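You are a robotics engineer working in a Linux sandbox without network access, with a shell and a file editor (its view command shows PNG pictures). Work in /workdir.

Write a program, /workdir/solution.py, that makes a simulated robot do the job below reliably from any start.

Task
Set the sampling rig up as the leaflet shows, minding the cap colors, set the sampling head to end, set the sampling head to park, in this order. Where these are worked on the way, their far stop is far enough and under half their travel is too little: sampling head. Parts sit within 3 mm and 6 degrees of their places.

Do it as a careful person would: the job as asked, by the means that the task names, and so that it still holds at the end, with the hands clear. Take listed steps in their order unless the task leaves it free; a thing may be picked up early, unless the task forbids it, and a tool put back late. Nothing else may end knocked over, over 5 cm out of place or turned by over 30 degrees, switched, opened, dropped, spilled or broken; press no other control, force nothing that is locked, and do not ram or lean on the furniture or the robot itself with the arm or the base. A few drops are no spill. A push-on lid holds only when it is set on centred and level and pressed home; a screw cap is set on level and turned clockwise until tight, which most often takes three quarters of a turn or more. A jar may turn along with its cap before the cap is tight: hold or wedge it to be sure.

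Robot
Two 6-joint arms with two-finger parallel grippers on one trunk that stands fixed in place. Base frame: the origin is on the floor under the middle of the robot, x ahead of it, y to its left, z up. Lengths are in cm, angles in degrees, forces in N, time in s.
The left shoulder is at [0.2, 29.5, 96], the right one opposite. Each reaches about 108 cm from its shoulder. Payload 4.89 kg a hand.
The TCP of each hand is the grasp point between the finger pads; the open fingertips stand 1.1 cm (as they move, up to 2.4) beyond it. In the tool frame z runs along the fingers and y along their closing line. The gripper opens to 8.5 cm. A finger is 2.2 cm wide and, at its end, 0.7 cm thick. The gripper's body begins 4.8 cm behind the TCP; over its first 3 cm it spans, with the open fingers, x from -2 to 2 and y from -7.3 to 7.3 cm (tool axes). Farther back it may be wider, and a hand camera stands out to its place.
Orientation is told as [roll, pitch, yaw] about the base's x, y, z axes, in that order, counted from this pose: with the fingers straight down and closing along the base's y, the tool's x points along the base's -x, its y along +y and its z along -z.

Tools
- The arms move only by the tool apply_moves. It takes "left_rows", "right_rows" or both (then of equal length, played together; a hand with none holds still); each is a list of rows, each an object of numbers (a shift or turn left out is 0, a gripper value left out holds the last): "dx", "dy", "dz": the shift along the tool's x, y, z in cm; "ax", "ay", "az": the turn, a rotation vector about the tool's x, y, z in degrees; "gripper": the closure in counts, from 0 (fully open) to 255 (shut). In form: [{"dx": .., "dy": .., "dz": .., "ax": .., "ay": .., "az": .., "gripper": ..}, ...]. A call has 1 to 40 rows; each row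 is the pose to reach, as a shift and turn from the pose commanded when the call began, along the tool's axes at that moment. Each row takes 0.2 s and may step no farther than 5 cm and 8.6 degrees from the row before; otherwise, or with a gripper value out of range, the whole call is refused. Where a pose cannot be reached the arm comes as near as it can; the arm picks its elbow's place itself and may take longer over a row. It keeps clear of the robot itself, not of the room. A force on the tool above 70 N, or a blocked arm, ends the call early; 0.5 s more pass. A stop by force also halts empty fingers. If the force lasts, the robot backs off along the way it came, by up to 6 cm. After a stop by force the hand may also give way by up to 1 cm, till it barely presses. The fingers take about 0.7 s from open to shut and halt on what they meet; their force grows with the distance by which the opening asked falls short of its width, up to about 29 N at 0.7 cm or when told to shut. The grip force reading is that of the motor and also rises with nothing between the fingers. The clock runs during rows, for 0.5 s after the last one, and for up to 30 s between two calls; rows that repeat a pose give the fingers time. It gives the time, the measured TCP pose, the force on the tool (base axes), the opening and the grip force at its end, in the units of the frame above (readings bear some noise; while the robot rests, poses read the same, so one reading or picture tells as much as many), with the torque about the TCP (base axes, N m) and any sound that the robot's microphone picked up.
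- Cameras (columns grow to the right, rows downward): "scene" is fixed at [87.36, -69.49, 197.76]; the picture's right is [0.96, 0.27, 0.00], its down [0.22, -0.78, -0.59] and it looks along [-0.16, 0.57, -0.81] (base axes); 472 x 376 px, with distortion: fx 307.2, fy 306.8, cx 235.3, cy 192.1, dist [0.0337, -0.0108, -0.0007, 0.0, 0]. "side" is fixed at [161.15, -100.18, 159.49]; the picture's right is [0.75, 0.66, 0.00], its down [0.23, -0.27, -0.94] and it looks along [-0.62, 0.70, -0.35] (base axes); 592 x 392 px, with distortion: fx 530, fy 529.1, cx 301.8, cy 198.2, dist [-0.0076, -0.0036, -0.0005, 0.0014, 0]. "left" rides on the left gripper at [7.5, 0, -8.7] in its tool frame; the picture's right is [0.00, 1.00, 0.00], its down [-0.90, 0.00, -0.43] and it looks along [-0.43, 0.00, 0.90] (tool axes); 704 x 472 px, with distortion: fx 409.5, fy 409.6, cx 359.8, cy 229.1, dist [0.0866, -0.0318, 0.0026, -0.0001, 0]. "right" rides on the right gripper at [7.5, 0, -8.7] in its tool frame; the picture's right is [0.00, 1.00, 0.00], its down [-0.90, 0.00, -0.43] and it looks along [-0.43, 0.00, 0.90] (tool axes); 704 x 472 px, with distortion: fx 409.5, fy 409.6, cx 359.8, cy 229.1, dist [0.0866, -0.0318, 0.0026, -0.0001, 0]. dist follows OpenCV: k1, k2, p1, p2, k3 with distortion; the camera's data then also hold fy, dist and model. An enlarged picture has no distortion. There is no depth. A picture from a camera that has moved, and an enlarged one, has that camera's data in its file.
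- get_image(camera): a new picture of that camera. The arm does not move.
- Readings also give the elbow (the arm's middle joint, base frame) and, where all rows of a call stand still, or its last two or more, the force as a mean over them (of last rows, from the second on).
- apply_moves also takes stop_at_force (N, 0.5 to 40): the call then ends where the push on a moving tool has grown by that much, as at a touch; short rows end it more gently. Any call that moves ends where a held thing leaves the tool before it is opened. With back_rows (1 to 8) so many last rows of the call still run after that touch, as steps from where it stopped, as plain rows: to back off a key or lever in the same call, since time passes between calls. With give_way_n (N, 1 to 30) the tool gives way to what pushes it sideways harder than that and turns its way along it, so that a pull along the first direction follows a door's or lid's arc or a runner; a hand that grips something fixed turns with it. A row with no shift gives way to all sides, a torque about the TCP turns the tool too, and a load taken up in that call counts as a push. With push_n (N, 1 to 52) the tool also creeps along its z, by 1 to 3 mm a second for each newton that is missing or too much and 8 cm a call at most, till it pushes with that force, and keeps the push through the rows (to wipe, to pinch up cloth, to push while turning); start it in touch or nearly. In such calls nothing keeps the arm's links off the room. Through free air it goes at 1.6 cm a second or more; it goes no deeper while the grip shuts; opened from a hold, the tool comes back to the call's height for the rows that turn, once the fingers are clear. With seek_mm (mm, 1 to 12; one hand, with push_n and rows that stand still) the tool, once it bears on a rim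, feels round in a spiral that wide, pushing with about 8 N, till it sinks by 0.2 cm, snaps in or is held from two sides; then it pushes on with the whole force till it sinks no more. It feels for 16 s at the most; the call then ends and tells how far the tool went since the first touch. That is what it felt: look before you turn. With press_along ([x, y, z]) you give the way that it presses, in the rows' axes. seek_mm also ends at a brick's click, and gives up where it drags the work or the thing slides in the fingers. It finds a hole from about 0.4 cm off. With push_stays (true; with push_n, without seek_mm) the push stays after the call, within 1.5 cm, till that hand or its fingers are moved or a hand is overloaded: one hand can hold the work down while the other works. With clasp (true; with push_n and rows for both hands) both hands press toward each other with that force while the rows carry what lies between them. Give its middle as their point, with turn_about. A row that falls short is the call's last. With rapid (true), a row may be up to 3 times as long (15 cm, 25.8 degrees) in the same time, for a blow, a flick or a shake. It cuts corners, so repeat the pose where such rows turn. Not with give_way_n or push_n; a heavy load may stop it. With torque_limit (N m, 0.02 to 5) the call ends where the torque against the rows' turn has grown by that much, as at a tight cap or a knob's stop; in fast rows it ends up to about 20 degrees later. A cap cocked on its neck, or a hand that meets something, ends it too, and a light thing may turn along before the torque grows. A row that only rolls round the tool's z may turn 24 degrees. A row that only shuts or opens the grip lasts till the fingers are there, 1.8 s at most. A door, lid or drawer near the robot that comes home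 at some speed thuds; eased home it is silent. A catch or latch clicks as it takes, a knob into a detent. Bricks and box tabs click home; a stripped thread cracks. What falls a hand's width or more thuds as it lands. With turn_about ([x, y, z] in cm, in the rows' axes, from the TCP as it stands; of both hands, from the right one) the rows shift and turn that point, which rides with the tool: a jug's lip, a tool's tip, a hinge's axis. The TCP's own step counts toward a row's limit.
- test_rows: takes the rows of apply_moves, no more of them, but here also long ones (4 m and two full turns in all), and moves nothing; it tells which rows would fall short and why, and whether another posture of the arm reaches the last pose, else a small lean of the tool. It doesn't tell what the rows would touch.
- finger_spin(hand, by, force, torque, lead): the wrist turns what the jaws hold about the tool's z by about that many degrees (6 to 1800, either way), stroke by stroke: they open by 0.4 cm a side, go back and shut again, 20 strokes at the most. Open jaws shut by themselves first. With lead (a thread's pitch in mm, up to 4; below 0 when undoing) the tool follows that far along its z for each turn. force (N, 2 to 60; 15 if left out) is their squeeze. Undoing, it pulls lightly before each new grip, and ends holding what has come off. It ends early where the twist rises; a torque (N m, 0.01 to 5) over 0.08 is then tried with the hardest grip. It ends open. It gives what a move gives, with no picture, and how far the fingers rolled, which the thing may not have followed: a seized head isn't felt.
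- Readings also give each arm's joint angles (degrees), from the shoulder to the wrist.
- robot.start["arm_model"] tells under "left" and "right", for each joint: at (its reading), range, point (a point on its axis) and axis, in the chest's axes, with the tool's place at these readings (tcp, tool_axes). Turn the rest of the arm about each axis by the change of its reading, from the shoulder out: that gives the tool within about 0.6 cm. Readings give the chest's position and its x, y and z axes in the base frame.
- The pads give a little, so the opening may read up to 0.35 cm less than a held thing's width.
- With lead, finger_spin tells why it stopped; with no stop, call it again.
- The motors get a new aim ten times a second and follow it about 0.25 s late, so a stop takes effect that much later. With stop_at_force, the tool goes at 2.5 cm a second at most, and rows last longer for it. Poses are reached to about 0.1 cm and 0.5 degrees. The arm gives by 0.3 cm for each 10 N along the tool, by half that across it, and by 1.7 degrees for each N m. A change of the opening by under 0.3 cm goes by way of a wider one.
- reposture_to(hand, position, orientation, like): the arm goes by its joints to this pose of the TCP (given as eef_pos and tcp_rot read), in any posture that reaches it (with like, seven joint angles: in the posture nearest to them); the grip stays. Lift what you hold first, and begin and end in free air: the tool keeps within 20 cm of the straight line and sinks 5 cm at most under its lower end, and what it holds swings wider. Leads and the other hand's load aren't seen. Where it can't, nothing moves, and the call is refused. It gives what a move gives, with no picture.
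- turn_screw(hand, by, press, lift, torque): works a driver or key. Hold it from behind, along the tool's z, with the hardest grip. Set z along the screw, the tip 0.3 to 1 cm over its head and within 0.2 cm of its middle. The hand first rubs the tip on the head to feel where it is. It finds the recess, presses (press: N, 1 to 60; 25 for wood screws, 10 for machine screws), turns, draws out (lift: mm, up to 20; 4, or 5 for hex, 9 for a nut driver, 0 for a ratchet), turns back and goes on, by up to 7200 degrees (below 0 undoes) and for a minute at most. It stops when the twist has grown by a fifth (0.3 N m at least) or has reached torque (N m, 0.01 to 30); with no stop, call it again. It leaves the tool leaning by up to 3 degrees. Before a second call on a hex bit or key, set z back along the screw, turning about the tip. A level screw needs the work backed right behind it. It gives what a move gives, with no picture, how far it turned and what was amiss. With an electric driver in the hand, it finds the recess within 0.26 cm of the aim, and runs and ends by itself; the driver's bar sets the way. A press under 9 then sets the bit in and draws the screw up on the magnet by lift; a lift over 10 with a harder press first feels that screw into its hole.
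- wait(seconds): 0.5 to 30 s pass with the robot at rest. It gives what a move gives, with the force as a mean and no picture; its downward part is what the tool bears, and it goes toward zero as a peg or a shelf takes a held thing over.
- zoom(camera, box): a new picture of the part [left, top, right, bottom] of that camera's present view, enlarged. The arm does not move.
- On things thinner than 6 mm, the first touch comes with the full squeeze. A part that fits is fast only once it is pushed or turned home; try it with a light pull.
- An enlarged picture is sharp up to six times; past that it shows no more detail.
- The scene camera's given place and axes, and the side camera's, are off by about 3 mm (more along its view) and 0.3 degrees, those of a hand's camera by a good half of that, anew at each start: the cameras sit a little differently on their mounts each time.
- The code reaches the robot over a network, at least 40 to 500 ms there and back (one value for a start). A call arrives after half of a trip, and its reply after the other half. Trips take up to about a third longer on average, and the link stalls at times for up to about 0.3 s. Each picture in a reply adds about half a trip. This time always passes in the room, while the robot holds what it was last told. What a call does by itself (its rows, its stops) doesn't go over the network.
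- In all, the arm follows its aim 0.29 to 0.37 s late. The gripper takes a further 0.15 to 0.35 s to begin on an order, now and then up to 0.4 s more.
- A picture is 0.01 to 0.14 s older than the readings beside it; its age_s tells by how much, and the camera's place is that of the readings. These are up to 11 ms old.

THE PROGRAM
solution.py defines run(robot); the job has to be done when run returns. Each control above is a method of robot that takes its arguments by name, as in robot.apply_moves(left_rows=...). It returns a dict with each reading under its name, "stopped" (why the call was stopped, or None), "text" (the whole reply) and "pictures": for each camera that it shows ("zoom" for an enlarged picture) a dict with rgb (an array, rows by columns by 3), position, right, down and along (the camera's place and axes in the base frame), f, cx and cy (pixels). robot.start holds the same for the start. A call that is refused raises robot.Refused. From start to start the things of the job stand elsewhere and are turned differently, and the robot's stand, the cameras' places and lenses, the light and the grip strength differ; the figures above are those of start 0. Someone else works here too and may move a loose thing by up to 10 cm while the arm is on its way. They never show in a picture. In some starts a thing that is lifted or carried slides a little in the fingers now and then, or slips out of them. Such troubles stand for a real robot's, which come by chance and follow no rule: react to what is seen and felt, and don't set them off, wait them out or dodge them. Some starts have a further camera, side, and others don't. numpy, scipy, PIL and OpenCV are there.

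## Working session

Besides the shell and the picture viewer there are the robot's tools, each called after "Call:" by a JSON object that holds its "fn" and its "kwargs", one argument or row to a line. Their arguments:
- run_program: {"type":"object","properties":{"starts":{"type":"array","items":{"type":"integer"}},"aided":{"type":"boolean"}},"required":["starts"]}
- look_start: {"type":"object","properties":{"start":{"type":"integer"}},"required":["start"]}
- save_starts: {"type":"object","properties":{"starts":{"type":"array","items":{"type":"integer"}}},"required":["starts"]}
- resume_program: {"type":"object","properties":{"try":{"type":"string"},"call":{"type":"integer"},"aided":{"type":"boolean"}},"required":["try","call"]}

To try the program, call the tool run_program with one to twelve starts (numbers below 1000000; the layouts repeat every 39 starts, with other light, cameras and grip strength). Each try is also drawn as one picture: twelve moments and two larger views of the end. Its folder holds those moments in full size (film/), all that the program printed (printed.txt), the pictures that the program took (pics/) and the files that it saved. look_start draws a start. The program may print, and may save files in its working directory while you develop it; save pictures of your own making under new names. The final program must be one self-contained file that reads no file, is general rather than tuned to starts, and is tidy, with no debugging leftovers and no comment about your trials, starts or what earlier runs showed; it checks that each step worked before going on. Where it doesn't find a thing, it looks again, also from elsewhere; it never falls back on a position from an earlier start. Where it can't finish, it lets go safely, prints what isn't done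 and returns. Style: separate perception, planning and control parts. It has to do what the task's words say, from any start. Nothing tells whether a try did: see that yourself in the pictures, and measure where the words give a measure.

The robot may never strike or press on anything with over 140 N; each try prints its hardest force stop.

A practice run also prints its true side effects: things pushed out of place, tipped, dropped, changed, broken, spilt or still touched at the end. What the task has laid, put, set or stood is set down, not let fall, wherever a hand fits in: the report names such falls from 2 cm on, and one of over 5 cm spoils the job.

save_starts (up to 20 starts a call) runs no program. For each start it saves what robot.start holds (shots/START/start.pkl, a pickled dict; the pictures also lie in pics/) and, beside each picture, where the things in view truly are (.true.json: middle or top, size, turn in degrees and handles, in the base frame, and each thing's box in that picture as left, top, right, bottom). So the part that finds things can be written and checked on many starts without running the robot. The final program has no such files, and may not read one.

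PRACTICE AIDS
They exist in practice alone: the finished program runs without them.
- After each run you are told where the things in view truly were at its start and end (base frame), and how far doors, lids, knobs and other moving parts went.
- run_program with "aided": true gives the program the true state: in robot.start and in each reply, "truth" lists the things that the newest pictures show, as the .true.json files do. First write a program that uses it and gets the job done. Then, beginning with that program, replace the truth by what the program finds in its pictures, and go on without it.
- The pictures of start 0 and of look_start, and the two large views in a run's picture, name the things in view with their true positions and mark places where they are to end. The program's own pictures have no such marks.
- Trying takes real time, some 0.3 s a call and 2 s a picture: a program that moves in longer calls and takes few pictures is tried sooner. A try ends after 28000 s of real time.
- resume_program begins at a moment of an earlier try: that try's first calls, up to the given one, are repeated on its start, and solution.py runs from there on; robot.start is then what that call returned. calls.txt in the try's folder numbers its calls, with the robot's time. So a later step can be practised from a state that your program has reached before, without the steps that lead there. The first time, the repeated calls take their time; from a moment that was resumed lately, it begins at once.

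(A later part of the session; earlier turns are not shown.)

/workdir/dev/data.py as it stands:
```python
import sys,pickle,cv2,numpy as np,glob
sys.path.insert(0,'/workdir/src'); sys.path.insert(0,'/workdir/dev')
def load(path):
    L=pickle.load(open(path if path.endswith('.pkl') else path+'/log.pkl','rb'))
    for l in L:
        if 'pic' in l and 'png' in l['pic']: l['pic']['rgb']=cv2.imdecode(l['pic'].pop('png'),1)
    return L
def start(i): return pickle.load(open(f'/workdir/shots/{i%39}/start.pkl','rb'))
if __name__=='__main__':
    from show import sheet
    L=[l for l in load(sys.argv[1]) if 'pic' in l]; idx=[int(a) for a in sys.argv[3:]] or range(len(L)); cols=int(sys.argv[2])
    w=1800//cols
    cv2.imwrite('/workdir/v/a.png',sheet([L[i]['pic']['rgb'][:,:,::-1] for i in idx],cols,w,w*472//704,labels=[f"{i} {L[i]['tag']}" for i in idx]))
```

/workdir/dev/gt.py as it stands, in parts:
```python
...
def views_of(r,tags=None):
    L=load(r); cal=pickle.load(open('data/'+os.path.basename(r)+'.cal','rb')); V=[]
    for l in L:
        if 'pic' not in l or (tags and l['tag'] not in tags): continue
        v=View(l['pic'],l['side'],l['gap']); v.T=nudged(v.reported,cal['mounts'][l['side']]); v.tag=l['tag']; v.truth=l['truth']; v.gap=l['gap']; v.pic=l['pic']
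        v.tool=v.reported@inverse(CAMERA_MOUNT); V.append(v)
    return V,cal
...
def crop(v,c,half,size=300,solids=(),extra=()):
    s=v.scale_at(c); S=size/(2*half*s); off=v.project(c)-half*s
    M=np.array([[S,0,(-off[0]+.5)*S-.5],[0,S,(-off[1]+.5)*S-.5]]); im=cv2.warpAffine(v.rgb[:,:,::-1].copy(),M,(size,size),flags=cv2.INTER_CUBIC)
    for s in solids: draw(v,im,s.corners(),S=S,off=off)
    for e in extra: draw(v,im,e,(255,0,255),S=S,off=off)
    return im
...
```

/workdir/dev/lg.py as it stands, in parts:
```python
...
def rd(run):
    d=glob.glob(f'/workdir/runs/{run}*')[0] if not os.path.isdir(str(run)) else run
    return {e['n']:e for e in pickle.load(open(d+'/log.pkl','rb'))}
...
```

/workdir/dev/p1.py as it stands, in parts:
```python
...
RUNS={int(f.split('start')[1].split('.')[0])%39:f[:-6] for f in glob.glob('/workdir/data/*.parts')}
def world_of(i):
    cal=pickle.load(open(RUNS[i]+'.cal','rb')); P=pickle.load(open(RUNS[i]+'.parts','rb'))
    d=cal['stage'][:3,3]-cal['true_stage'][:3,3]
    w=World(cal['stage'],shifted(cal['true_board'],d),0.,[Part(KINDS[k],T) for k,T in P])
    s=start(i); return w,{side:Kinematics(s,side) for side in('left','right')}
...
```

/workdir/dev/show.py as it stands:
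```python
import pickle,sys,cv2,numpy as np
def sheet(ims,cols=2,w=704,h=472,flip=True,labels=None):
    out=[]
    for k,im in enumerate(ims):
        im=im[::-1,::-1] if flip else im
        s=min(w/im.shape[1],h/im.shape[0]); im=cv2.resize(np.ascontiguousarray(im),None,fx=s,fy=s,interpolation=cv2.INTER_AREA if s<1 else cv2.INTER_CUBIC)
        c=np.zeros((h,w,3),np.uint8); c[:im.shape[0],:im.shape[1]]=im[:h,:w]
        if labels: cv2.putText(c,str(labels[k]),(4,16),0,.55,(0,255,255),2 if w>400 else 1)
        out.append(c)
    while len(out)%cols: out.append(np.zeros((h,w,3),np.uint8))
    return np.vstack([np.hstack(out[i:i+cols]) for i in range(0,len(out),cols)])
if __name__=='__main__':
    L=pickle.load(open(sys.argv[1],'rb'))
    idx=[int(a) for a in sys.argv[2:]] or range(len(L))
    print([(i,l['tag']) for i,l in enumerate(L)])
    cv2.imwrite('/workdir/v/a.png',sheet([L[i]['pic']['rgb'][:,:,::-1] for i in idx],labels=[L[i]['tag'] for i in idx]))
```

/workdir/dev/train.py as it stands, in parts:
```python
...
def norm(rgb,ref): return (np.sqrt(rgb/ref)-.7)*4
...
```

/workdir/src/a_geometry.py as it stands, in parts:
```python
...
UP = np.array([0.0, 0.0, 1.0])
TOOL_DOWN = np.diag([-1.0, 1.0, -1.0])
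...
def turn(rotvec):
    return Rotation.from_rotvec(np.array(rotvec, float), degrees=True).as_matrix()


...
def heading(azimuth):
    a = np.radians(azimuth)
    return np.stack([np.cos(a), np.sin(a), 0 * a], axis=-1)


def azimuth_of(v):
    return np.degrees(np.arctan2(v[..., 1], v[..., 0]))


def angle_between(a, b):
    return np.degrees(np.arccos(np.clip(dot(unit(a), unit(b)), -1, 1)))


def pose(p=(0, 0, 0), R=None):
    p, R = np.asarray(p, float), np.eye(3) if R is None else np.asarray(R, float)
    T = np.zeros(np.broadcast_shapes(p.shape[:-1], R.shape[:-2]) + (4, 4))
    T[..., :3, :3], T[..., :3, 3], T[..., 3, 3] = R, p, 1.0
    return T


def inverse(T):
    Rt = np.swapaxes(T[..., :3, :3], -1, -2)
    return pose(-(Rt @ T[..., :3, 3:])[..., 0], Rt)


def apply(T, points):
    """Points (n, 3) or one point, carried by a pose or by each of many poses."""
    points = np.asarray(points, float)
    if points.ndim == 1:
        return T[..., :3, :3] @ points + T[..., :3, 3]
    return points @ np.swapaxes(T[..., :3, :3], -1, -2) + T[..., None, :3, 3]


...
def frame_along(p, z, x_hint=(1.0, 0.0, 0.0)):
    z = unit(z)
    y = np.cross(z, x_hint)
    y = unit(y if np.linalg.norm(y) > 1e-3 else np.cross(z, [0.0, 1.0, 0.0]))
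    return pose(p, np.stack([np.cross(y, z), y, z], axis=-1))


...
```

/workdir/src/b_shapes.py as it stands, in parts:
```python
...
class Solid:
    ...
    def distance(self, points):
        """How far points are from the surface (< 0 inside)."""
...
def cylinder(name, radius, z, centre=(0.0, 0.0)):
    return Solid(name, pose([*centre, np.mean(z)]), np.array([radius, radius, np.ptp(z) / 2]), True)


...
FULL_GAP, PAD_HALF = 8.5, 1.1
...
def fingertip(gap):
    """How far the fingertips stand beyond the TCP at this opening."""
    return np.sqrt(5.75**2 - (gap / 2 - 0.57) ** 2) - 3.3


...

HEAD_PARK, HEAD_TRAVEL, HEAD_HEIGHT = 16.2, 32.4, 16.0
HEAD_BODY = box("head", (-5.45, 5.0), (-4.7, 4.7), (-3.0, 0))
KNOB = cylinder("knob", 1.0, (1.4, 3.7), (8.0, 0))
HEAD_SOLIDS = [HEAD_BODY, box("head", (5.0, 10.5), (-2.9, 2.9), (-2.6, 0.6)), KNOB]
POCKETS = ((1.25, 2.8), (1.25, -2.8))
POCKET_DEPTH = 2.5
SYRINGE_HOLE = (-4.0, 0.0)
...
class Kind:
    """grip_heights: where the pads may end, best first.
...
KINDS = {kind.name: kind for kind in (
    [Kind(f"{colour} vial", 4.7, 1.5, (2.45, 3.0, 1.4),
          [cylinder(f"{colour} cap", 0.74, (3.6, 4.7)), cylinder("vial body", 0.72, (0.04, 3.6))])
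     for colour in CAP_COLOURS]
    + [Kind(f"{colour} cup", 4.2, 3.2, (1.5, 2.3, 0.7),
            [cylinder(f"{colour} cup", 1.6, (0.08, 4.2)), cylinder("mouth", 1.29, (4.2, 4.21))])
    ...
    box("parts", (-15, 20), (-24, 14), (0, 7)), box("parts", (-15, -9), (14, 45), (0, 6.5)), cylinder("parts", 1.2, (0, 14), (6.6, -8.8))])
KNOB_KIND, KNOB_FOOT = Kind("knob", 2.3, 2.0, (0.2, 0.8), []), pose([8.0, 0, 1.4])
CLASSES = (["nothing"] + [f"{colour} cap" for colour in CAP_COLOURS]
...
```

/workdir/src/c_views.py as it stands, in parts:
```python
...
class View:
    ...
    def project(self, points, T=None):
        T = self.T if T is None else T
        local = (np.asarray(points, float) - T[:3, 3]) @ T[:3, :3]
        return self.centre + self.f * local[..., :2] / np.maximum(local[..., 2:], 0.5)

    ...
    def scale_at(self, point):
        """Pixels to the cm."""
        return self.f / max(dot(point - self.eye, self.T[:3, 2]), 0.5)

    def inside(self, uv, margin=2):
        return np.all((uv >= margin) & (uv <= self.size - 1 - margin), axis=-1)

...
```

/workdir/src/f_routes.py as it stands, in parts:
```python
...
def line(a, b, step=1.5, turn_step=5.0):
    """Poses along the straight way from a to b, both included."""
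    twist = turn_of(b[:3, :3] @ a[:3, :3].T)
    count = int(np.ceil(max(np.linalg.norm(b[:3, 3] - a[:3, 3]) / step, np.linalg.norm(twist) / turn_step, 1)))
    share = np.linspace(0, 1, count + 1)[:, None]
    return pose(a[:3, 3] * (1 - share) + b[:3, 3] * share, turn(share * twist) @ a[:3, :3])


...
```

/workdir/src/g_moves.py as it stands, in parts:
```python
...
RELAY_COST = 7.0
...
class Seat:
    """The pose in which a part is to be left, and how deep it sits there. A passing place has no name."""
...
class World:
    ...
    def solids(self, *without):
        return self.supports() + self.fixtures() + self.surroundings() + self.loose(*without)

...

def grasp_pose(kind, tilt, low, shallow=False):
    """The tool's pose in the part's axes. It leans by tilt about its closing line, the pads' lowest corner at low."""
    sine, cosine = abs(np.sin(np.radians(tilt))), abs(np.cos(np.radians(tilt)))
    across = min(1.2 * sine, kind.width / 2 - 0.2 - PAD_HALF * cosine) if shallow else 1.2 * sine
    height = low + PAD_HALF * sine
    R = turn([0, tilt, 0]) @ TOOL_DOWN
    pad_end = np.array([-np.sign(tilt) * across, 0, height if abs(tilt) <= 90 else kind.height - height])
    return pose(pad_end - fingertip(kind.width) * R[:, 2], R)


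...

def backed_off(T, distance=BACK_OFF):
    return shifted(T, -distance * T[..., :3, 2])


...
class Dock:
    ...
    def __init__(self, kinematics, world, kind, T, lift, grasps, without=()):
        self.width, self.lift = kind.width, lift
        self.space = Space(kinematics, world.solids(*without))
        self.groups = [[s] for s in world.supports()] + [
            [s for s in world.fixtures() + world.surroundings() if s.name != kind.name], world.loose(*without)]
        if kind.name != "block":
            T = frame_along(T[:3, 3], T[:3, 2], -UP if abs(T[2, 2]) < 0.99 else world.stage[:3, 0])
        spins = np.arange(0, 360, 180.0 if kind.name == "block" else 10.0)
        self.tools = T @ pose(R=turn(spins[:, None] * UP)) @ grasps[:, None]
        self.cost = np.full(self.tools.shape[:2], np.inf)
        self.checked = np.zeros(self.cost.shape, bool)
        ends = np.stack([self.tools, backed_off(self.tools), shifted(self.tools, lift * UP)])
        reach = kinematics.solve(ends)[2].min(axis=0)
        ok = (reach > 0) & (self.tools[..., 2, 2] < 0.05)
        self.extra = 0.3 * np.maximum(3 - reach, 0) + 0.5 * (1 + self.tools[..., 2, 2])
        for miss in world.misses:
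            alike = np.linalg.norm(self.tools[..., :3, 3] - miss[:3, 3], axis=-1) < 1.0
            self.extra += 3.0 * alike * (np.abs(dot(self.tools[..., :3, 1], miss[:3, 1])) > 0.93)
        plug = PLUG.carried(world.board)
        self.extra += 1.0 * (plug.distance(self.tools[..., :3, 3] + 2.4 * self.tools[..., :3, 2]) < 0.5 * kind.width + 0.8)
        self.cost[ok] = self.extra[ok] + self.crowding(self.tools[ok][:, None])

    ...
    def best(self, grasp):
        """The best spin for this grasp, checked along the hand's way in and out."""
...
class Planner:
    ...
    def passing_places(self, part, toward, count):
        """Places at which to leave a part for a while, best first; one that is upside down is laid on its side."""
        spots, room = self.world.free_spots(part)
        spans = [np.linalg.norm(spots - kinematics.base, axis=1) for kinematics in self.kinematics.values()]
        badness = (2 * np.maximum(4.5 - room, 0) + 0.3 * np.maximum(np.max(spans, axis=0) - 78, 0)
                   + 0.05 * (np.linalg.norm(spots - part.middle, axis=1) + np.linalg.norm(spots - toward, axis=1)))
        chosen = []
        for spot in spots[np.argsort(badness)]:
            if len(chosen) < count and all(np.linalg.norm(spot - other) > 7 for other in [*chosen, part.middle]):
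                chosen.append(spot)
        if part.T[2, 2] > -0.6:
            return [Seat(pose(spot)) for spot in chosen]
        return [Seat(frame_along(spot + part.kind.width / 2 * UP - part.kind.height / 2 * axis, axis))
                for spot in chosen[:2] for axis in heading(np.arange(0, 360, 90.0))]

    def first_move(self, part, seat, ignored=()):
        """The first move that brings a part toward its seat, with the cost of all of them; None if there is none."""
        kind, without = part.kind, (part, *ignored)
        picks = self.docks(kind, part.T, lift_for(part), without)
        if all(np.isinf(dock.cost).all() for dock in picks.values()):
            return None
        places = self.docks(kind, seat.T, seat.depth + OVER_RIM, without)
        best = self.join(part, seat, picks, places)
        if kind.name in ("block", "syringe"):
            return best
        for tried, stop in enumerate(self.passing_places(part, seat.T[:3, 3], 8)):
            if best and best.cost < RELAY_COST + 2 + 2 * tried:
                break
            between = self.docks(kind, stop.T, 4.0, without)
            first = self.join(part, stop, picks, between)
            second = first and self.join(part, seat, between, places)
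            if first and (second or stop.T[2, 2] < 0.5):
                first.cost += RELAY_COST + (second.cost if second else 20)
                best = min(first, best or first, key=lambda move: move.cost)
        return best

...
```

```bash
cd /workdir; for r in 3 38; do grep -v 'look_in_hand\|first_move\|close_in gap\|STOPPED' runs/015_start$r/notes.txt | sed 's/  */ /g; s/\[[0-9]* [0-9]*s\] //; s/ f0 [-0-9.]*//; s/stopped in row.*hand): //' | cut -c1-170 ; done; python3 - <<'E'
import sys; sys.path[:0]=['dev']
from lg import *
for r in ('015_start3/','015_start29','015_start18','015_start38'):
    L=rd('runs/'+r)
    for n,e in L.items():
        if 'reply' in e and 'heard' in e['reply']['text']: print(r,n,e['opts'],e['reply'][e['side']+'_eef_pos'],[l for l in e['reply']['text'].split('\n') if 'heard' in l],[k for k in e['reply'] if not k.startswith(e['side'])])
L=rd('015_start29'); n=[n for n,e in L.items() if 'seek_mm' in e.get('opts',{})][-1]; print(L[n]['reply']['text'][-700:])
E
python3 dev/lg.py 015_start29 m 268-290 | cut -c1-200
```

```text
layout 3 push
block push off [0.12 0. ] touch [ 0.06 -0.02 0.66] end [0.03 0.03 0.01] [-0. -0.1 -0. ] F [-1.74 -0.52 7.47] g 3.98 
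block push off [-0.22 0. ] touch [-0.16 -0.02 0.73] end [-0.05 -0.02 0.02] [ 0.1 -0.1 0.1] F [-0.66 -1.19 8.09] g 3.98 
block push off [0. 0.33] touch [-0.07 0.32 0.86] end [-0.03 0.31 0.43] [0.3 0.1 0.1] F [-0.04 -1.03 6.28] g 3.98 
block push off [ 0. -0.17] touch [ 0.07 -0.16 0.66] end [ 0.03 -0.05 -0. ] [-0.2 0. 0. ] F [-1.16 0.76 8.12] g 3.98 
block push off [0. 0.] touch [-0.02 -0.07 0.21] end [-0.03 -0.04 0.01] [-0.1 0. 0. ] F [-0.8 -0.07 7.11] g 3.98 
after err [0.01 0.11 0. ] tilt 0.0/0
blue vial push off [0.12 0. ] touch [ 0.05 -0.03 1.76] end [ 0.03 0. -0.03] [-0.2 0. -0.1] F [-0.81 -0.71 3.53] g 1.46 
blue vial push off [-0.22 0. ] touch [-0.24 -0.01 1.9 ] end [-0.13 -0.05 0.75] [ 0.2 -0.1 -0.1] F [-0.06 0.35 0.08] g 1.46 
blue vial push off [0. 0.33] touch [0.05 0.35 1.97] end [0.05 0.35 1.97] [-0.2 -0.1 -0.1] F [-0.96 0.34 5.61] g 1.46 
blue vial push off [ 0. -0.17] touch [-0.03 -0.15 1.79] end [ 0. -0.13 -0.05] [ 0.3 -0.2 0.4] F [-0.81 0.14 7.44] g 1.46 
blue vial push off [0. 0.] touch [ 0.01 -0.03 -0.02] end [-0.02 -0.09 -0.04] [-0.1 0.5 -0. ] F [ 1.61 -0.93 1.11] g 1.46 stop
after err [0.01 0.11 0.05] tilt 0.0/0
yellow vial push off [0.2 0.2] touch [0.12 0.13 1.83] end [0.09 0.05 0.16] [ 0. 0. -0.4] F [-0.57 -0.49 -0.83] g 1.45 
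yellow vial push off [0. 0.] touch [-0.01 0.04 1.75] end [-0. 0.02 -0.07] [ 0.1 -0.2 0.1] F [-0.8 -0.34 9.67] g 1.45 
after err [0. 0.01 0.05] tilt 0.0/0
cream cup push off [0.12 0. ] touch [0.13 0.07 0.69] end [ 0.04 0.02 -0.01] [ 0.1 -0.2 -0.3] F [-1.74 -1.11 7.38] g 3.19 
cream cup push off [-0.22 0. ] touch [-0.08 0.03 0.51] end [-0.03 0.02 0.01] [-0.1 0. 0.2] F [ 0.13 -0.58 6.46] g 3.19 
cream cup push off [0. 0.33] touch [-0.01 0.3 0.95] end [0.01 0.05 0.18] [ 0. 0.1 -0.1] F [ 0.08 -2.69 -0.46] g 3.19 
cream cup push off [ 0. -0.17] touch [-0.03 -0.05 0.44] end [-0.02 -0.06 0. ] [-0. -0.1 -0.1] F [-0.32 0.53 7.54] g 3.19 
cream cup push off [0. 0.] touch [ 0.01 -0.05 0.39] end [-0.01 -0.06 0.01] [-0. -0.1 -0.1] F [-1.4 -0.28 7.74] g 3.19 
after err [ 0.02 0.11 -0. ] tilt 0.0/0
orange cup push off [0.2 0.2] touch [0.06 0.2 0.85] end [-0. 0.06 0.01] [ 0.1 -0.2 0.1] F [ 0.1 -1.31 6.91] g 3.16 
orange cup push off [0. 0.] touch [0.01 0.05 0.01] end [-0. 0.05 0.01] [-0.2 0.3 0. ] F [0.52 0.08 0.33] g 3.16 stop
after err [-0.08 0.01 -0. ] tilt 0.0/0
rinse vial push off [0.12 0. ] touch [ 0.07 -0.01 2.43] end [-0.05 -0.03 0.8 ] [-0.1 -0. -0.1] F [-0.39 0. -0.67] g 2.82 
rinse vial push off [-0.22 0. ] touch [-0.16 0.01 1.24] end [-0.13 -0.02 0.1 ] [ 0.3 -0.2 -0.1] F [2.19 0.26 8.95] g 2.82 
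rinse vial push off [0. 0.33] touch [0.04 0.43 2.59] end [-0.03 0.38 2.6 ] [ 0.5 -0.5 0.4] F [ 0.36 -0.01 6.84] g 2.82 
rinse vial push off [ 0. -0.17] touch [-0. -0.1 2.36] end [-0.03 -0.07 0.11] [ 0.2 0.2 -0. ] F [-1.11 0.75 2.39] g 2.82 
rinse vial push off [0. 0.] touch [0.04 0.01 2.35] end [-0.04 -0.05 0.1 ] [ 0.2 0.1 -0.1] F [0.09 0.4 2.59] g 2.82 
after err [ 0.08 0. -0.1 ] tilt 0.0/0
rinse vial push off [0.2 0.2] touch [0.13 0.22 2.49] end [0.01 0.06 1.73] [-0.3 0.1 -0.1] F [-1.27 -0.71 -0.08] g 2.78 
rinse vial push off [0. 0.] touch [-0.03 -0.03 1.19] end [-0.05 -0.04 0.06] [ 0.4 -0.2 -0.1] F [0.72 1.08 7.59] g 2.78 
after err [ 0.08 0. -0.1 ] tilt 0.0/0
syringe push off [0.12 0. ] touch [ 0.04 -0.02 2.02] end [ 0.02 -0.07 0.03] [ 0.3 -0.4 0.2] F [1.05 1.85 7.91] g 2.18 
syringe push off [-0.22 0. ] touch [-0.22 0.01 5.9 ] end [-0.12 -0.04 3.82] [-0.4 -0. 0.1] F [ 1.41 -0.07 0.21] g 2.18 
syringe push off [0. 0.33] touch [-0.01 0.43 6.12] end [0.07 0.38 4.04] [-0.2 -0.4 -0. ] F [ 0.04 -0.31 0.81] g 2.18 
syringe push off [ 0. -0.17] touch [ 0.04 -0.14 9.84] end [ 0.01 -0.18 9.82] [ 0.2 -0.1 -0. ] F [-0.27 -0.36 6.8 ] g 2.18 
syringe push off [0. 0.] touch [-0.01 -0.03 9.85] end [-0.12 -0.08 9.81] [ 0.1 -0.3 -0. ] F [0.82 0.48 6.01] g 2.18 
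syringe seek off [0. 0.] touch [0.06 0.05 9.82] end [-0.05 0.09 1.84] [-0.2 0.3 -0.8] F [-1.2 0.28 0.55] g 2.18 
syringe seek off [0. 0.] touch [-0.02 0.08 5.01] end [-0.13 -0.9 -0.11] [ 0.5 -0.8 0.3] F [5.88 0.53 7.55] g 2.18 heard: click
after err [ 0.03 0.81 -0.05] tilt 0.0/0
slide ('left', 30, (4.0, np.float64(33.0)))
slide_to raised the right arm was held up on its way (it fell short)
layout 38 push
block push off [0.12 0. ] touch [0.1 0.02 0.76] end [-0.01 0. 0.02] [-0.1 -0. 0.4] F [-1.98 -0.84 8.2 ] g 4.02 
block push off [-0.22 0. ] touch [-0.19 -0.09 0.82] end [-0.07 -0.02 0.02] [ 0.1 0. -0. ] F [-0.52 0.48 7.53] g 4.02 
block push off [0. 0.33] touch [0.09 0.24 0.92] end [-0.02 0.25 0.43] [ 0.8 -0. -0.3] F [ 0.85 -0.08 3.87] g 4.02 
block push off [ 0. -0.17] touch [ 0.03 -0.16 0.99] end [-0.02 0.01 0.01] [-1.1 -0.1 -0.1] F [-0.47 -0.11 6.67] g 4.02 
block push off [0. 0.] touch [ 0.03 -0.05 0.07] end [ 0.03 -0.05 0.11] [-0.1 0.1 -0. ] F [0.05 1.22 0.67] g 4.02 stop
after err [0.02 0.01 0. ] tilt 0.0/0
blue vial push off [0.12 0. ] touch [ 0.03 -0.03 1.71] end [ 0.05 -0.06 -0.07] [ 0.1 -0.2 -0. ] F [-1.87 -0.31 7.77] g 1.46 
blue vial push off [-0.22 0. ] touch [-0.16 -0.03 1.79] end [-0.1 -0.01 -0.06] [-0.3 -0. -0. ] F [-0.82 -0.15 7.53] g 1.46 
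blue vial push off [0. 0.33] touch [-0.05 0.32 1.93] end [-0.04 0.33 1.93] [ 0.3 -0.4 0.1] F [-1.33 -0.55 7.85] g 1.46 
blue vial push off [ 0. -0.17] touch [ 0. -0.21 1.85] end [-0.05 -0.09 1.29] [-0.1 -0. -0. ] F [-0.08 0.84 -0.13] g 1.46 
blue vial push off [0. 0.] touch [ 0.02 -0. -0.05] end [ 0.02 -0.01 -0.05] [-0. 0.4 -0. ] F [ 0.98 0.43 -0.19] g 1.46 stop
after err [0.02 0.01 0.05] tilt 0.0/0
yellow vial push off [0.2 0.2] touch [0.21 0.22 1.96] end [0.25 0.24 1.95] [ 0. -0.1 -0. ] F [-1.23 -0.76 7.49] g 1.49 
yellow vial push off [0. 0.] touch [-0.01 -0.02 -0.03] end [-0.01 -0.02 -0.02] [ 0. -0. -0.] F [ 0.58 -0.05 1.27] g 1.49 stop
after err [-0.08 0.11 0.05] tilt 0.0/0
cream cup push off [0.12 0. ] touch [ 0.1 -0.01 0.56] end [ 0.02 0. -0.04] [ 0.2 -0.1 -0.1] F [-0.53 -0.86 8.39] g 3.12 
cream cup push off [-0.22 0. ] touch [-0.12 -0.04 -0.01] end [-0.13 -0.05 -0.01] [-0.2 -0.1 0.3] F [3.56 1. 0.25] g 3.12 stop
cream cup push off [0. 0.33] touch [-0.11 0.31 0.91] end [-0.04 0.12 0.54] [ 0. -0. -0.1] F [ 0. -3.72 2.68] g 3.12 
cream cup push off [ 0. -0.17] touch [-0.03 -0.12 -0.05] end [-0.03 -0.12 -0.05] [ 0.1 -0. -0.1] F [-0.38 0.38 0.27] g 3.12 stop
cream cup push off [0. 0.] touch [ 0.02 0.03 -0.01] end [ 0.02 0.03 -0.01] [-0.3 0.2 -0.1] F [0.45 1. 0.55] g 3.12 stop
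after err [ 0.02 0.01 -0. ] tilt 0.0/0
orange cup push off [0.2 0.2] touch [0.21 0.22 0.92] end [0.08 0.09 0.64] [ 0.1 0.2 -0.2] F [-1.6 -1.84 2.46] g 3.15 
orange cup push off [0. 0.] touch [ 0. -0.07 0.04] end [ 0. -0.07 0.04] [-0.2 0.2 0.3] F [-0.56 0.77 0.25] g 3.15 stop
after err [0.02 0.11 0. ] tilt 0.0/0
rinse vial push off [0.12 0. ] touch [ 0.05 -0.01 2.36] end [-0.06 -0.04 0.22] [ 0. -0.1 -0.2] F [-0.04 -0.46 0.04] g 2.78 
rinse vial push off [-0.22 0. ] touch [-0.16 -0.01 2.3 ] end [-0.11 -0. 0.09] [-0. 0.1 0.3] F [ 0.48 -0.58 -0.48] g 2.78 
rinse vial push off [0. 0.33] touch [-0.09 0.37 2.61] end [-0.13 0.33 2.55] [ 0.7 -0.4 -0.2] F [0.88 0.46 7.88] g 2.78 
rinse vial push off [ 0. -0.17] touch [-0.06 -0.06 2.27] end [-0.1 -0.09 0.06] [ 0.1 -0.3 -0.2] F [-0.26 0.92 9.88] g 2.78 
015_start3/ 274 {'push_n': 8.0, 'seek_mm': 4.0, 'press_along': [-0.7050469021913568, 0.004125467653815723, 0.7091486770960018]} [69.94, 22.0, 110.85] ['heard: click'] ['stopped', 'text', 't', 'the right tool went since the first touch', 'chest position', 'chest axes', 'heard', 'truth']
015_start29 266 {'push_n': 8.0, 'seek_mm': 4.0, 'press_along': [-0.5259665439498631, -0.0024739269979763123, 0.8505016603926449]} [70.18, 17.86, 111.29] ['heard: click'] ['stopped', 'text', 't', 'the right tool went since the first touch', 'chest position', 'chest axes', 'heard', 'truth']
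015_start29 277 {'stop_at_force': 5.0} [81.57, -13.53, 112.28] ['heard: click'] ['stopped', 'text', 't', 'chest position', 'chest axes', 'heard', 'stopped in row 14 (left hand)', 'truth']
015_start29 286 {'stop_at_force': 5.0} [81.62, 18.86, 112.17] ['heard: click'] ['stopped', 'text', 't', 'chest position', 'chest axes', 'heard', 'stopped in row 16 (left hand)', 'truth']
015_start18 224 {'push_n': 8.0, 'seek_mm': 4.0, 'press_along': [-0.2571327931546962, 0.0022488572231368505, 0.9663734626559517]} [55.53, 30.66, 111.43] ['heard: click'] ['stopped', 'text', 't', 'the left tool went since the first touch', 'chest position', 'chest axes', 'heard', 'stopped in row 2 (left hand)', 'truth']
015_start18 269 {'stop_at_force': 5.0} [62.5, 1.29, 112.14] ['heard: click'] ['stopped', 'text', 't', 'chest position', 'chest axes', 'heard', 'stopped in row 16 (left hand)', 'truth']
015_start18 278 {'stop_at_force': 5.0} [62.51, 33.69, 112.08] ['heard: click'] ['stopped', 'text', 't', 'chest position', 'chest axes', 'heard', 'stopped in row 16 (left hand)', 'truth']
ft_grasp_force: 0.0
left_joint angles: [-75.3, -10.2, 0.0, 68.7, 58.3, 90.1, -20.5]
left_elbow: [4.76, 34.6, 137.76]
right_eef_pos: [70.18, 17.86, 111.29]
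right_tcp_rot: [-0.3, 30.0, -119.8]
right_wrist_force: [-0.9, 1.1, 7.3]
right_mean force: [-0.08, 1.26, 6.25]
right_wrist_torque: [0.03, -0.03, -0.04]
right_finger_gap: 2.17
right_grasp_force: 39.4
right_joint angles: [30.1, 39.5, 0.0, 52.1, 118.0, 75.3, 153.4]
right_elbow: [28.97, -27.83, 128.98]
right joints allow a turn about the tool's z of: [20.0, -320.0]
the right tool went since the first touch: [0.04, -0.24, -0.02]
chest position: [-0.03, 0.0, 96.0]
chest axes: [[1.0, 0.0, 0.0002], [0.0, 1.0, 0.0], [-0.0002, 0.0, 1.0]]
heard: click
268 apply_moves r 2 {} 788.5 [70.22, 17.92, 111.25] [-0.3, 30.1, -119.8] F [-0.4, 0.3, -0.1] [0.04, -0.05, -0.01] g 3.04 0.1  {'right_mean force': [-0.03, 0.48, 0.29]}
269 apply_moves r 8 {} 791.0 [68.83, 15.3, 116.06] [-0.6, 29.7, -120.5] F [0.8, 0.4, 0.0] [0.01, -0.01, -0.01] g 3.04 0.1  
270 pic experiment
271 apply_moves r 29 {} 799.6 [27.63, -72.94, 134.03] [-0.1, 0.0, -55.1] F [1.0, 0.5, -0.3] [-0.02, 0.01, 0.02] g 3.04 0.1  
272 apply_moves l 25 {} 805.7 [77.52, 19.43, 116.56] [-0.1, -45.1, -10.1] F [0.3, 0.3, -0.2] [-0.01, 0.0, -0.04] g 3.94 0.0  
273 apply_moves l 5 {} 807.6 [78.52, 19.29, 115.48] [-0.1, -45.1, -10.1] F [-0.8, 0.4, 0.2] [-0.01, -0.01, 0.01] g 3.94 0.1  
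274 apply_moves l 13 {'stop_at_force': 6.0} 811.2 [81.54, 18.79, 112.26] [-0.1, -45.1, -10.1] F [-1.1, -0.1, 0.1] [0.02, 0.02, -0.02] g 3.94 0.1  
275 apply_moves l 2 {} 813.1 [81.55, 18.84, 112.27] [0.0, -45.1, -10.1] F [-0.3, 1.4, 0.4] [0.28, -0.06, 0.29] g 2.18 39.9  {'left_mean force': [0.3, 0.99, 0.05]}
276 apply_moves l 35 {} 821.0 [81.56, -12.19, 112.29] [0.1, -44.8, -10.0] F [-1.0, 2.6, 0.4] [0.09, 0.16, 0.21] g 2.18 39.9  
277 apply_moves l 18 {'stop_at_force': 5.0} 824.6 [81.57, -13.53, 112.28] [0.0, -45.1, -10.0] F [0.8, 0.3, 1.5] [0.35, -0.07, 0.35] g 2.18 39.7 stopped in row 14 (left hand): the force on the tool cha
278 apply_moves l 2 {} 826.6 [81.57, -13.53, 112.28] [0.1, -45.1, -10.0] F [-0.7, -0.2, 0.2] [-0.01, -0.03, 0.02] g 3.97 0.0  {'left_mean force': [0.07, 0.18, 0.01]}
279 apply_moves l 8 {} 829.1 [77.46, -12.78, 116.59] [0.1, -45.1, -10.0] F [0.4, -0.6, 0.5] [0.03, 0.01, 0.03] g 3.97 0.1  
280 pic <lambda>
281 apply_moves l 5 {} 832.9 [77.48, -12.79, 116.46] [-0.4, -44.7, -9.7] F [-0.3, 0.2, 0.8] [0.01, -0.01, 0.0] g 3.97 0.1  
282 apply_moves l 5 {} 834.9 [78.56, -12.97, 115.4] [-0.4, -44.7, -9.7] F [-0.6, -0.5, 0.7] [-0.02, 0.02, 0.0] g 3.97 0.0  
283 apply_moves l 13 {'stop_at_force': 6.0} 838.4 [81.62, -13.54, 112.16] [0.1, -45.0, -10.0] F [0.1, 0.6, 0.0] [0.0, -0.02, 0.01] g 3.97 0.0  
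284 apply_moves l 2 {} 840.3 [81.61, -13.55, 112.17] [0.1, -45.0, -10.0] F [0.4, -0.1, -0.1] [-0.11, -0.07, -0.23] g 2.13 40.1  {'left_mean force': [-0.08, -0.26, 0.22]}
285 apply_moves l 35 {} 848.3 [81.62, 17.31, 112.17] [-0.1, -45.1, -10.1] F [-3.7, -2.8, 0.1] [0.08, -0.04, 0.23] g 2.13 39.6  
286 apply_moves l 18 {'stop_at_force': 5.0} 852.3 [81.62, 18.86, 112.17] [-0.2, -45.0, -10.0] F [0.3, -2.4, -0.3] [0.15, 0.02, 0.13] g 2.13 39.5 stopped in row 16 (left hand): the force on the tool ch
287 apply_moves l 2 {} 854.2 [81.72, 18.9, 112.18] [-0.2, -45.0, -10.0] F [-0.3, 0.2, 0.6] [0.04, 0.0, 0.01] g 3.97 0.0  {'left_mean force': [-0.67, -0.75, -0.07]}
288 apply_moves l 8 {} 856.8 [77.5, 19.69, 116.52] [-0.2, -45.0, -10.0] F [0.4, -0.3, 0.1] [0.01, -0.01, -0.01] g 3.97 0.1  
289 pic <lambda>
290 apply_moves l 25 {} 863.3 [27.72, 73.02, 133.98] [-0.1, -0.2, 55.0] F [-0.1, 0.0, -0.1] [-0.03, 0.0, 0.04] g 3.97 0.0  
```

```bash
cd /workdir; cat > dev/p2.py <<'E'
from p1 import *
from gt import crop,views_of
ims=[]
for i,name in ((2,'orange cup'),(8,'blue vial'),(22,'white vial'),(25,'white vial'),(33,'rinse vial'),(34,'orange cup'),(20,'white vial'),(4,'green vial')):
    w,K=world_of(i); p=min((p for p in w.parts if p.kind.name==name),key=lambda p:p.T[2,2])
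    print(i,name,'board',apply(inverse(w.board),p.middle),'axis',w.board[:3,:3].T@p.T[:3,2],'base',p.middle,'axis',p.T[:3,2],[(o.kind.name,round(min(s.distance(p.middle) for s in o.solids()),1)) for o in w.parts if o is not p and np.linalg.norm(o.middle-p.middle)<9])
    V,cal=views_of('runs/'+os.path.basename(RUNS[i]),('survey','part')); V=[v for v in V if v.inside(v.project(p.middle),90)]; v=max(V,key=lambda v:v.scale_at(p.middle))
    ims.append(crop(v,p.middle,8,380,p.solids()))
cv2.imwrite('v/a.png',np.vstack([np.hstack(ims[:4]),np.hstack(ims[4:])]))
E
python3 dev/p2.py
```

```text
2 orange cup board [  8.28 -13.19   1.56] axis [ 1.    0.08 -0.02] base [ 65.87 -47.68  92.29] axis [ 1.    0.08 -0.02] [('green vial', np.float64(4.5)), ('white vial', np.float64(7.8)), ('yellow vial', np.float64(7.4)), ('blue vial', np.float64(2.9)), ('syringe', np.float64(4.6))]
8 blue vial board [12.42 -3.44  0.63] axis [ 1.  0. -0.] base [ 79.95 -37.94  91.38] axis [ 1.  0. -0.] [('red vial', np.float64(3.5))]
22 white vial board [12.87 11.09  0.67] axis [ 1.    0.02 -0.  ] base [65.33 -8.42 91.39] axis [ 1.    0.02 -0.  ] []
25 white vial board [12.66  1.16  0.65] axis [ 1.  0. -0.] base [ 80.14 -33.36  91.41] axis [ 1.  0. -0.] [('yellow vial', np.float64(5.5))]
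33 rinse vial board [14.35 11.14  1.33] axis [ 1.  0. -0.] base [81.91 -3.36 92.07] axis [ 1.  0. -0.] [('blue vial', np.float64(6.5))]
34 orange cup board [  8.34 -13.12   1.55] axis [-1.   -0.07 -0.02] base [ 70.75 -37.58  92.31] axis [-1.   -0.07 -0.02] [('red vial', np.float64(7.2)), ('blue vial', np.float64(3.9)), ('rinse vial', np.float64(6.3)), ('cream cup', np.float64(6.3)), ('syringe', np.float64(4.6))]
20 white vial board [ 11.55 -10.47   1.38] axis [-0.93  0.35 -0.04] base [ 79.08 -34.97  92.1 ] axis [-0.93  0.35 -0.04] [('rinse vial', np.float64(5.8)), ('syringe', np.float64(5.1))]
4 green vial board [  1.51 -14.09   0.69] axis [ 0.09 -1.    0.  ] base [79.69 25.08 91.4 ] axis [ 0.77 -0.64  0.  ] [('yellow vial', np.float64(5.5)), ('red vial', np.float64(7.5)), ('orange cup', np.float64(3.8))]
```

View /workdir/v/a.png

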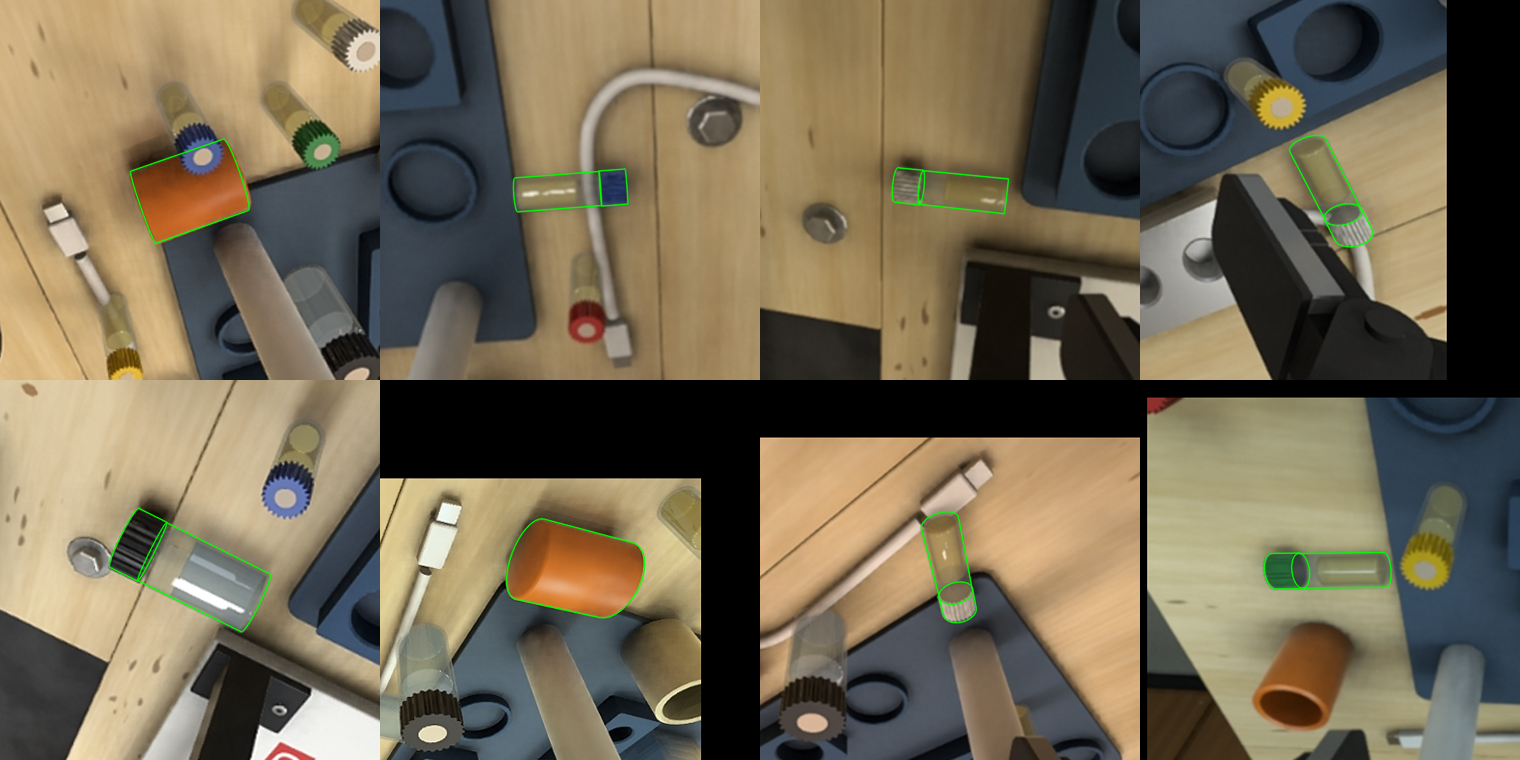

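```bash
cd /workdir; python3 - <<'E'
s=open('src/g_moves.py').read()
old=s[s.index('def grasp_pose('):s.index('def backed_off(')]
new='''def grasp_pose(kind, tilt, low, reach):
    """The tool's pose in the part's axes, leaning by tilt about its closing line.

    The pads' corners come down to the height low, and at most as far as reach beyond the part's axis.
    """
    sine, cosine = abs(np.sin(np.radians(tilt))), abs(np.cos(np.radians(tilt)))
    across, height = min(1.2 * sine, reach - PAD_HALF * cosine), low + PAD_HALF * sine
    R = turn([0, tilt, 0]) @ TOOL_DOWN
    pad_end = np.array([-np.sign(tilt) * across, 0, height if abs(tilt) <= 90 else kind.height - height])
    return pose(pad_end - fingertip(kind.width) * R[:, 2], R)


@cache
def grasps_of(name):
    """The grasps of a kind of part (or of the knob), and how much each is to be avoided."""
    kind, options = {**KINDS, "knob": KNOB_KIND}[name], []
    tilts = [0] + [sign * tilt for tilt in (15, 30, 45, 60, 75, 89, 105, 120, 135) for sign in (1, -1)]
    reaches = sorted({3.0, kind.width / 2 - 0.2, 0.55}, reverse=True)
    for tilt, (rank, low), reach in itertools.product(tilts, enumerate(kind.grip_heights), reaches):
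        T, cost = grasp_pose(kind, tilt, low, reach), 0.5 * rank + 0.5 * reaches.index(reach) + 0.3 * (tilt < 0)
        if reach < 3 and (abs(tilt) < 40 or name in ("block", "knob") or np.allclose(T, options[-1][0])):
            continue
        if name != "block":
            options.append((T, cost))
        elif abs(tilt) < 50:
            options += [(pose([0, along, 0], turn([0, 0, 90])) @ T, cost + abs(along)) for along in (0, -1.5, 1.5, -3, 3)]
    return np.array([T for T, _ in options]), np.array([cost for _, cost in options])


'''
s=s.replace(old,new)
s=s.replace("""        self.extra = 0.3 * np.maximum(3 - reach, 0) + 0.5 * (1 + self.tools[..., 2, 2])
""","""        lean = angle_between(self.tools[..., :3, 2], -UP) / 45
        self.extra = 0.3 * np.maximum(3 - reach, 0) + 0.6 * lean**2 + 0.25 * lean**4
""")
old=s[s.index('        if part.T[2, 2] > -0.6:'):s.index('    def first_move')]
new='''        upright = [Seat(pose(spot)) for spot in chosen]
        if part.T[2, 2] > 0.7:
            return upright
        lying = [Seat(frame_along(spot + part.kind.width / 2 * UP - part.kind.height / 2 * axis, axis))
                 for spot in chosen[:3] for axis in heading(azimuth_of(spot) + np.array([180, 120, 240]))]
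        return lying[:3] + upright[:3] + lying[3:] + upright[3:]

'''
s=s.replace(old,new).replace('"""Places at which to leave a part for a while, best first; one that is upside down is laid on its side."""','"""Places at which to leave a part for a while, best first. One that does not stand may be laid on its side."""')
s=s.replace("if best and best.cost < RELAY_COST + 2 + 2 * tried:","if best and best.cost < RELAY_COST + 2 + tried:")
s=s.replace("if first and (second or stop.T[2, 2] < 0.5):","if second or first and part.T[2, 2] < -0.6:")
open('src/g_moves.py','w').write(s)
s=open('src/b_shapes.py').read()
s=s.replace("16.2, 32.4, 16.0","16.2, 32.4, 16.05").replace("POCKET_DEPTH = 2.5","POCKET_DEPTH = 2.45").replace('Kind("knob", 2.3, 2.0,','Kind("knob", 2.3, 2.2,').replace('KNOB = cylinder("knob", 1.0, (1.4, 3.7)','KNOB = cylinder("knob", 1.0, (1.35, 3.65)').replace("pose([8.0, 0, 1.4])","pose([8.0, 0, 1.35])")
open('src/b_shapes.py','w').write(s)
E
(python3 dev/p1.py 2 8 22 25 5 7 26 > /tmp/a.txt &  python3 dev/p1.py 33 34 20 4 15 21 27 > /tmp/b.txt; wait); cat /tmp/a.txt /tmp/b.txt
```

```text
2 bloL15/15:1 bluR0/0:0 redR0/0:0 whiR0/0:0 greR0/0:0 yelR0/0:0 oraR33/60:3**NOROUTE** creR0/0:0 rinR1/89:9 rinR15/15:0 syrR15/15:2 | slide ('l', 30, np.float64(32.9)) 11 s
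8 bloR0/0:0 **FAIL blue vial** redR0/0:0 whiL0/0:0 greR0/0:0 yelR0/0:0 creR0/0:0 oraR14/0:0 rinR30/30:1 rinR30/30:1 syrR30/30:3 | slide ('l', 30, np.float64(32.9)) 8 s
22 bloL15/15:1 **FAIL white vial** bluR0/0:0 redL0/0:0 greL0/0:0 yelL0/0:0 creL0/0:0 oraR0/0:0 rinL15/15:0 rinL15/15:0 syrL30/30:3 | slide ('l', 0, np.float64(32.9)) 12 s
25 bloR33/30:7 **FAIL white vial** bluR0/0:0 redR15/15:1 greR0/0:0 yelR0/0:0 creR0/0:0 oraR0/0:0 rinR30/30:1 rinR30/30:1 syrR30/30:3 | slide ('l', 30, np.float64(32.9)) 8 s
5 bloL15/15:1 bluR0/0:0 redR0/0:0 whiR0/0:0 greR0/0:0 yelR15/15:1 creR15/15:0 oraR15/15:0 rinL30/30:1 rinL30/30:1 syrL45/45:4 | slide ('l', 15, np.float64(32.9)) 9 s
7 bloL15/15:1 red~R1/89:17 bluL18/45:2 redL0/0:0 whiR0/0:0 greR0/0:0 yelR0/0:0 creR15/15:1 oraR15/15:0 rinL45/45:3 rinL30/30:1 syrR45/45:4 | slide ('l', 30, np.float64(32.9)) 13 s
26 bloL15/15:1 blu~R15/75:15 yelL15/45:2 redL34/60:5 bluL0/0:0 whiR0/0:0 greR0/0:0 creR15/15:0 oraR15/15:0 rin~R15/18:14 rinL45/45:3 rinR45/45:2 syrL45/45:4 | slide ('l', 15, np.float64(32.9)) 16 s
33 bloL15/15:1 bluR15/15:1 redL0/0:0 whiR0/0:0 greL0/0:0 yelR0/0:0 creL15/15:0 oraR15/15:0 rin~R10/89:16**NOROUTE** rinL30/30:2 rinL0/0:0 syrL30/30:4 | slide ('l', 15, np.float64(32.9)) 13 s
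34 bloL15/15:1 bluR0/0:0 redR0/0:0 whiR0/0:0 greL0/0:0 yelR15/15:1 oraR36/60:9**NOROUTE** creR0/0:0 rinR15/75:5 rinR30/30:1 syrR30/30:3 | slide ('l', 15, np.float64(32.9)) 11 s
20 bloL15/15:1 whi~R16/15:18**NOROUTE** whiL45/45:5 bluR0/0:0 redR0/0:0 greR0/0:0 yelR0/0:0 creR0/0:0 oraR0/0:0 rinR45/45:2 rinR30/30:1 syrR45/45:4 | slide ('l', 30, np.float64(32.9)) 12 s
4 bloL15/15:1 ora~L0/0:15 greL15/75:8 bluL0/0:0 redL0/0:0 whiL0/0:0 yelL0/0:0 creL0/0:0 oraL0/0:0 rin~L1/1:11 rinL45/45:3 rinL0/0:0 syrL15/15:2 | slide ('l', 0, np.float64(32.9)) 10 s
15 bloR15/15:1 bluR0/0:0 redR0/0:0 whiR0/0:0 greR0/0:0 yelR0/0:0 creR0/0:0 oraR0/0:0 rinR30/30:1 rinR30/30:1**NOROUTE** syrR30/30:3 | slide ('l', 45, np.float64(32.9)) 10 s
21 bloL12/0:0 rin~R30/30:12 whiR45/45:5 bluR0/0:0 redL0/0:0 greR0/0:0 yelR0/0:0 creR0/0:0 oraR14/0:0 rinR30/30:1**NOROUTE** rinR30/30:1 syrR30/30:3 | slide ('l', 30, np.float64(32.9)) 13 s
27 bloR15/15:1 gre~R1/89:16 bluR0/0:0 redR0/0:0 whiR0/0:0 greL0/0:0 yelR0/0:0 creR15/15:1 oraR0/0:0 rinL30/30:1 rinR30/30:1 syrR45/45:4 | slide ('l', 30, np.float64(32.9)) 12 s
```

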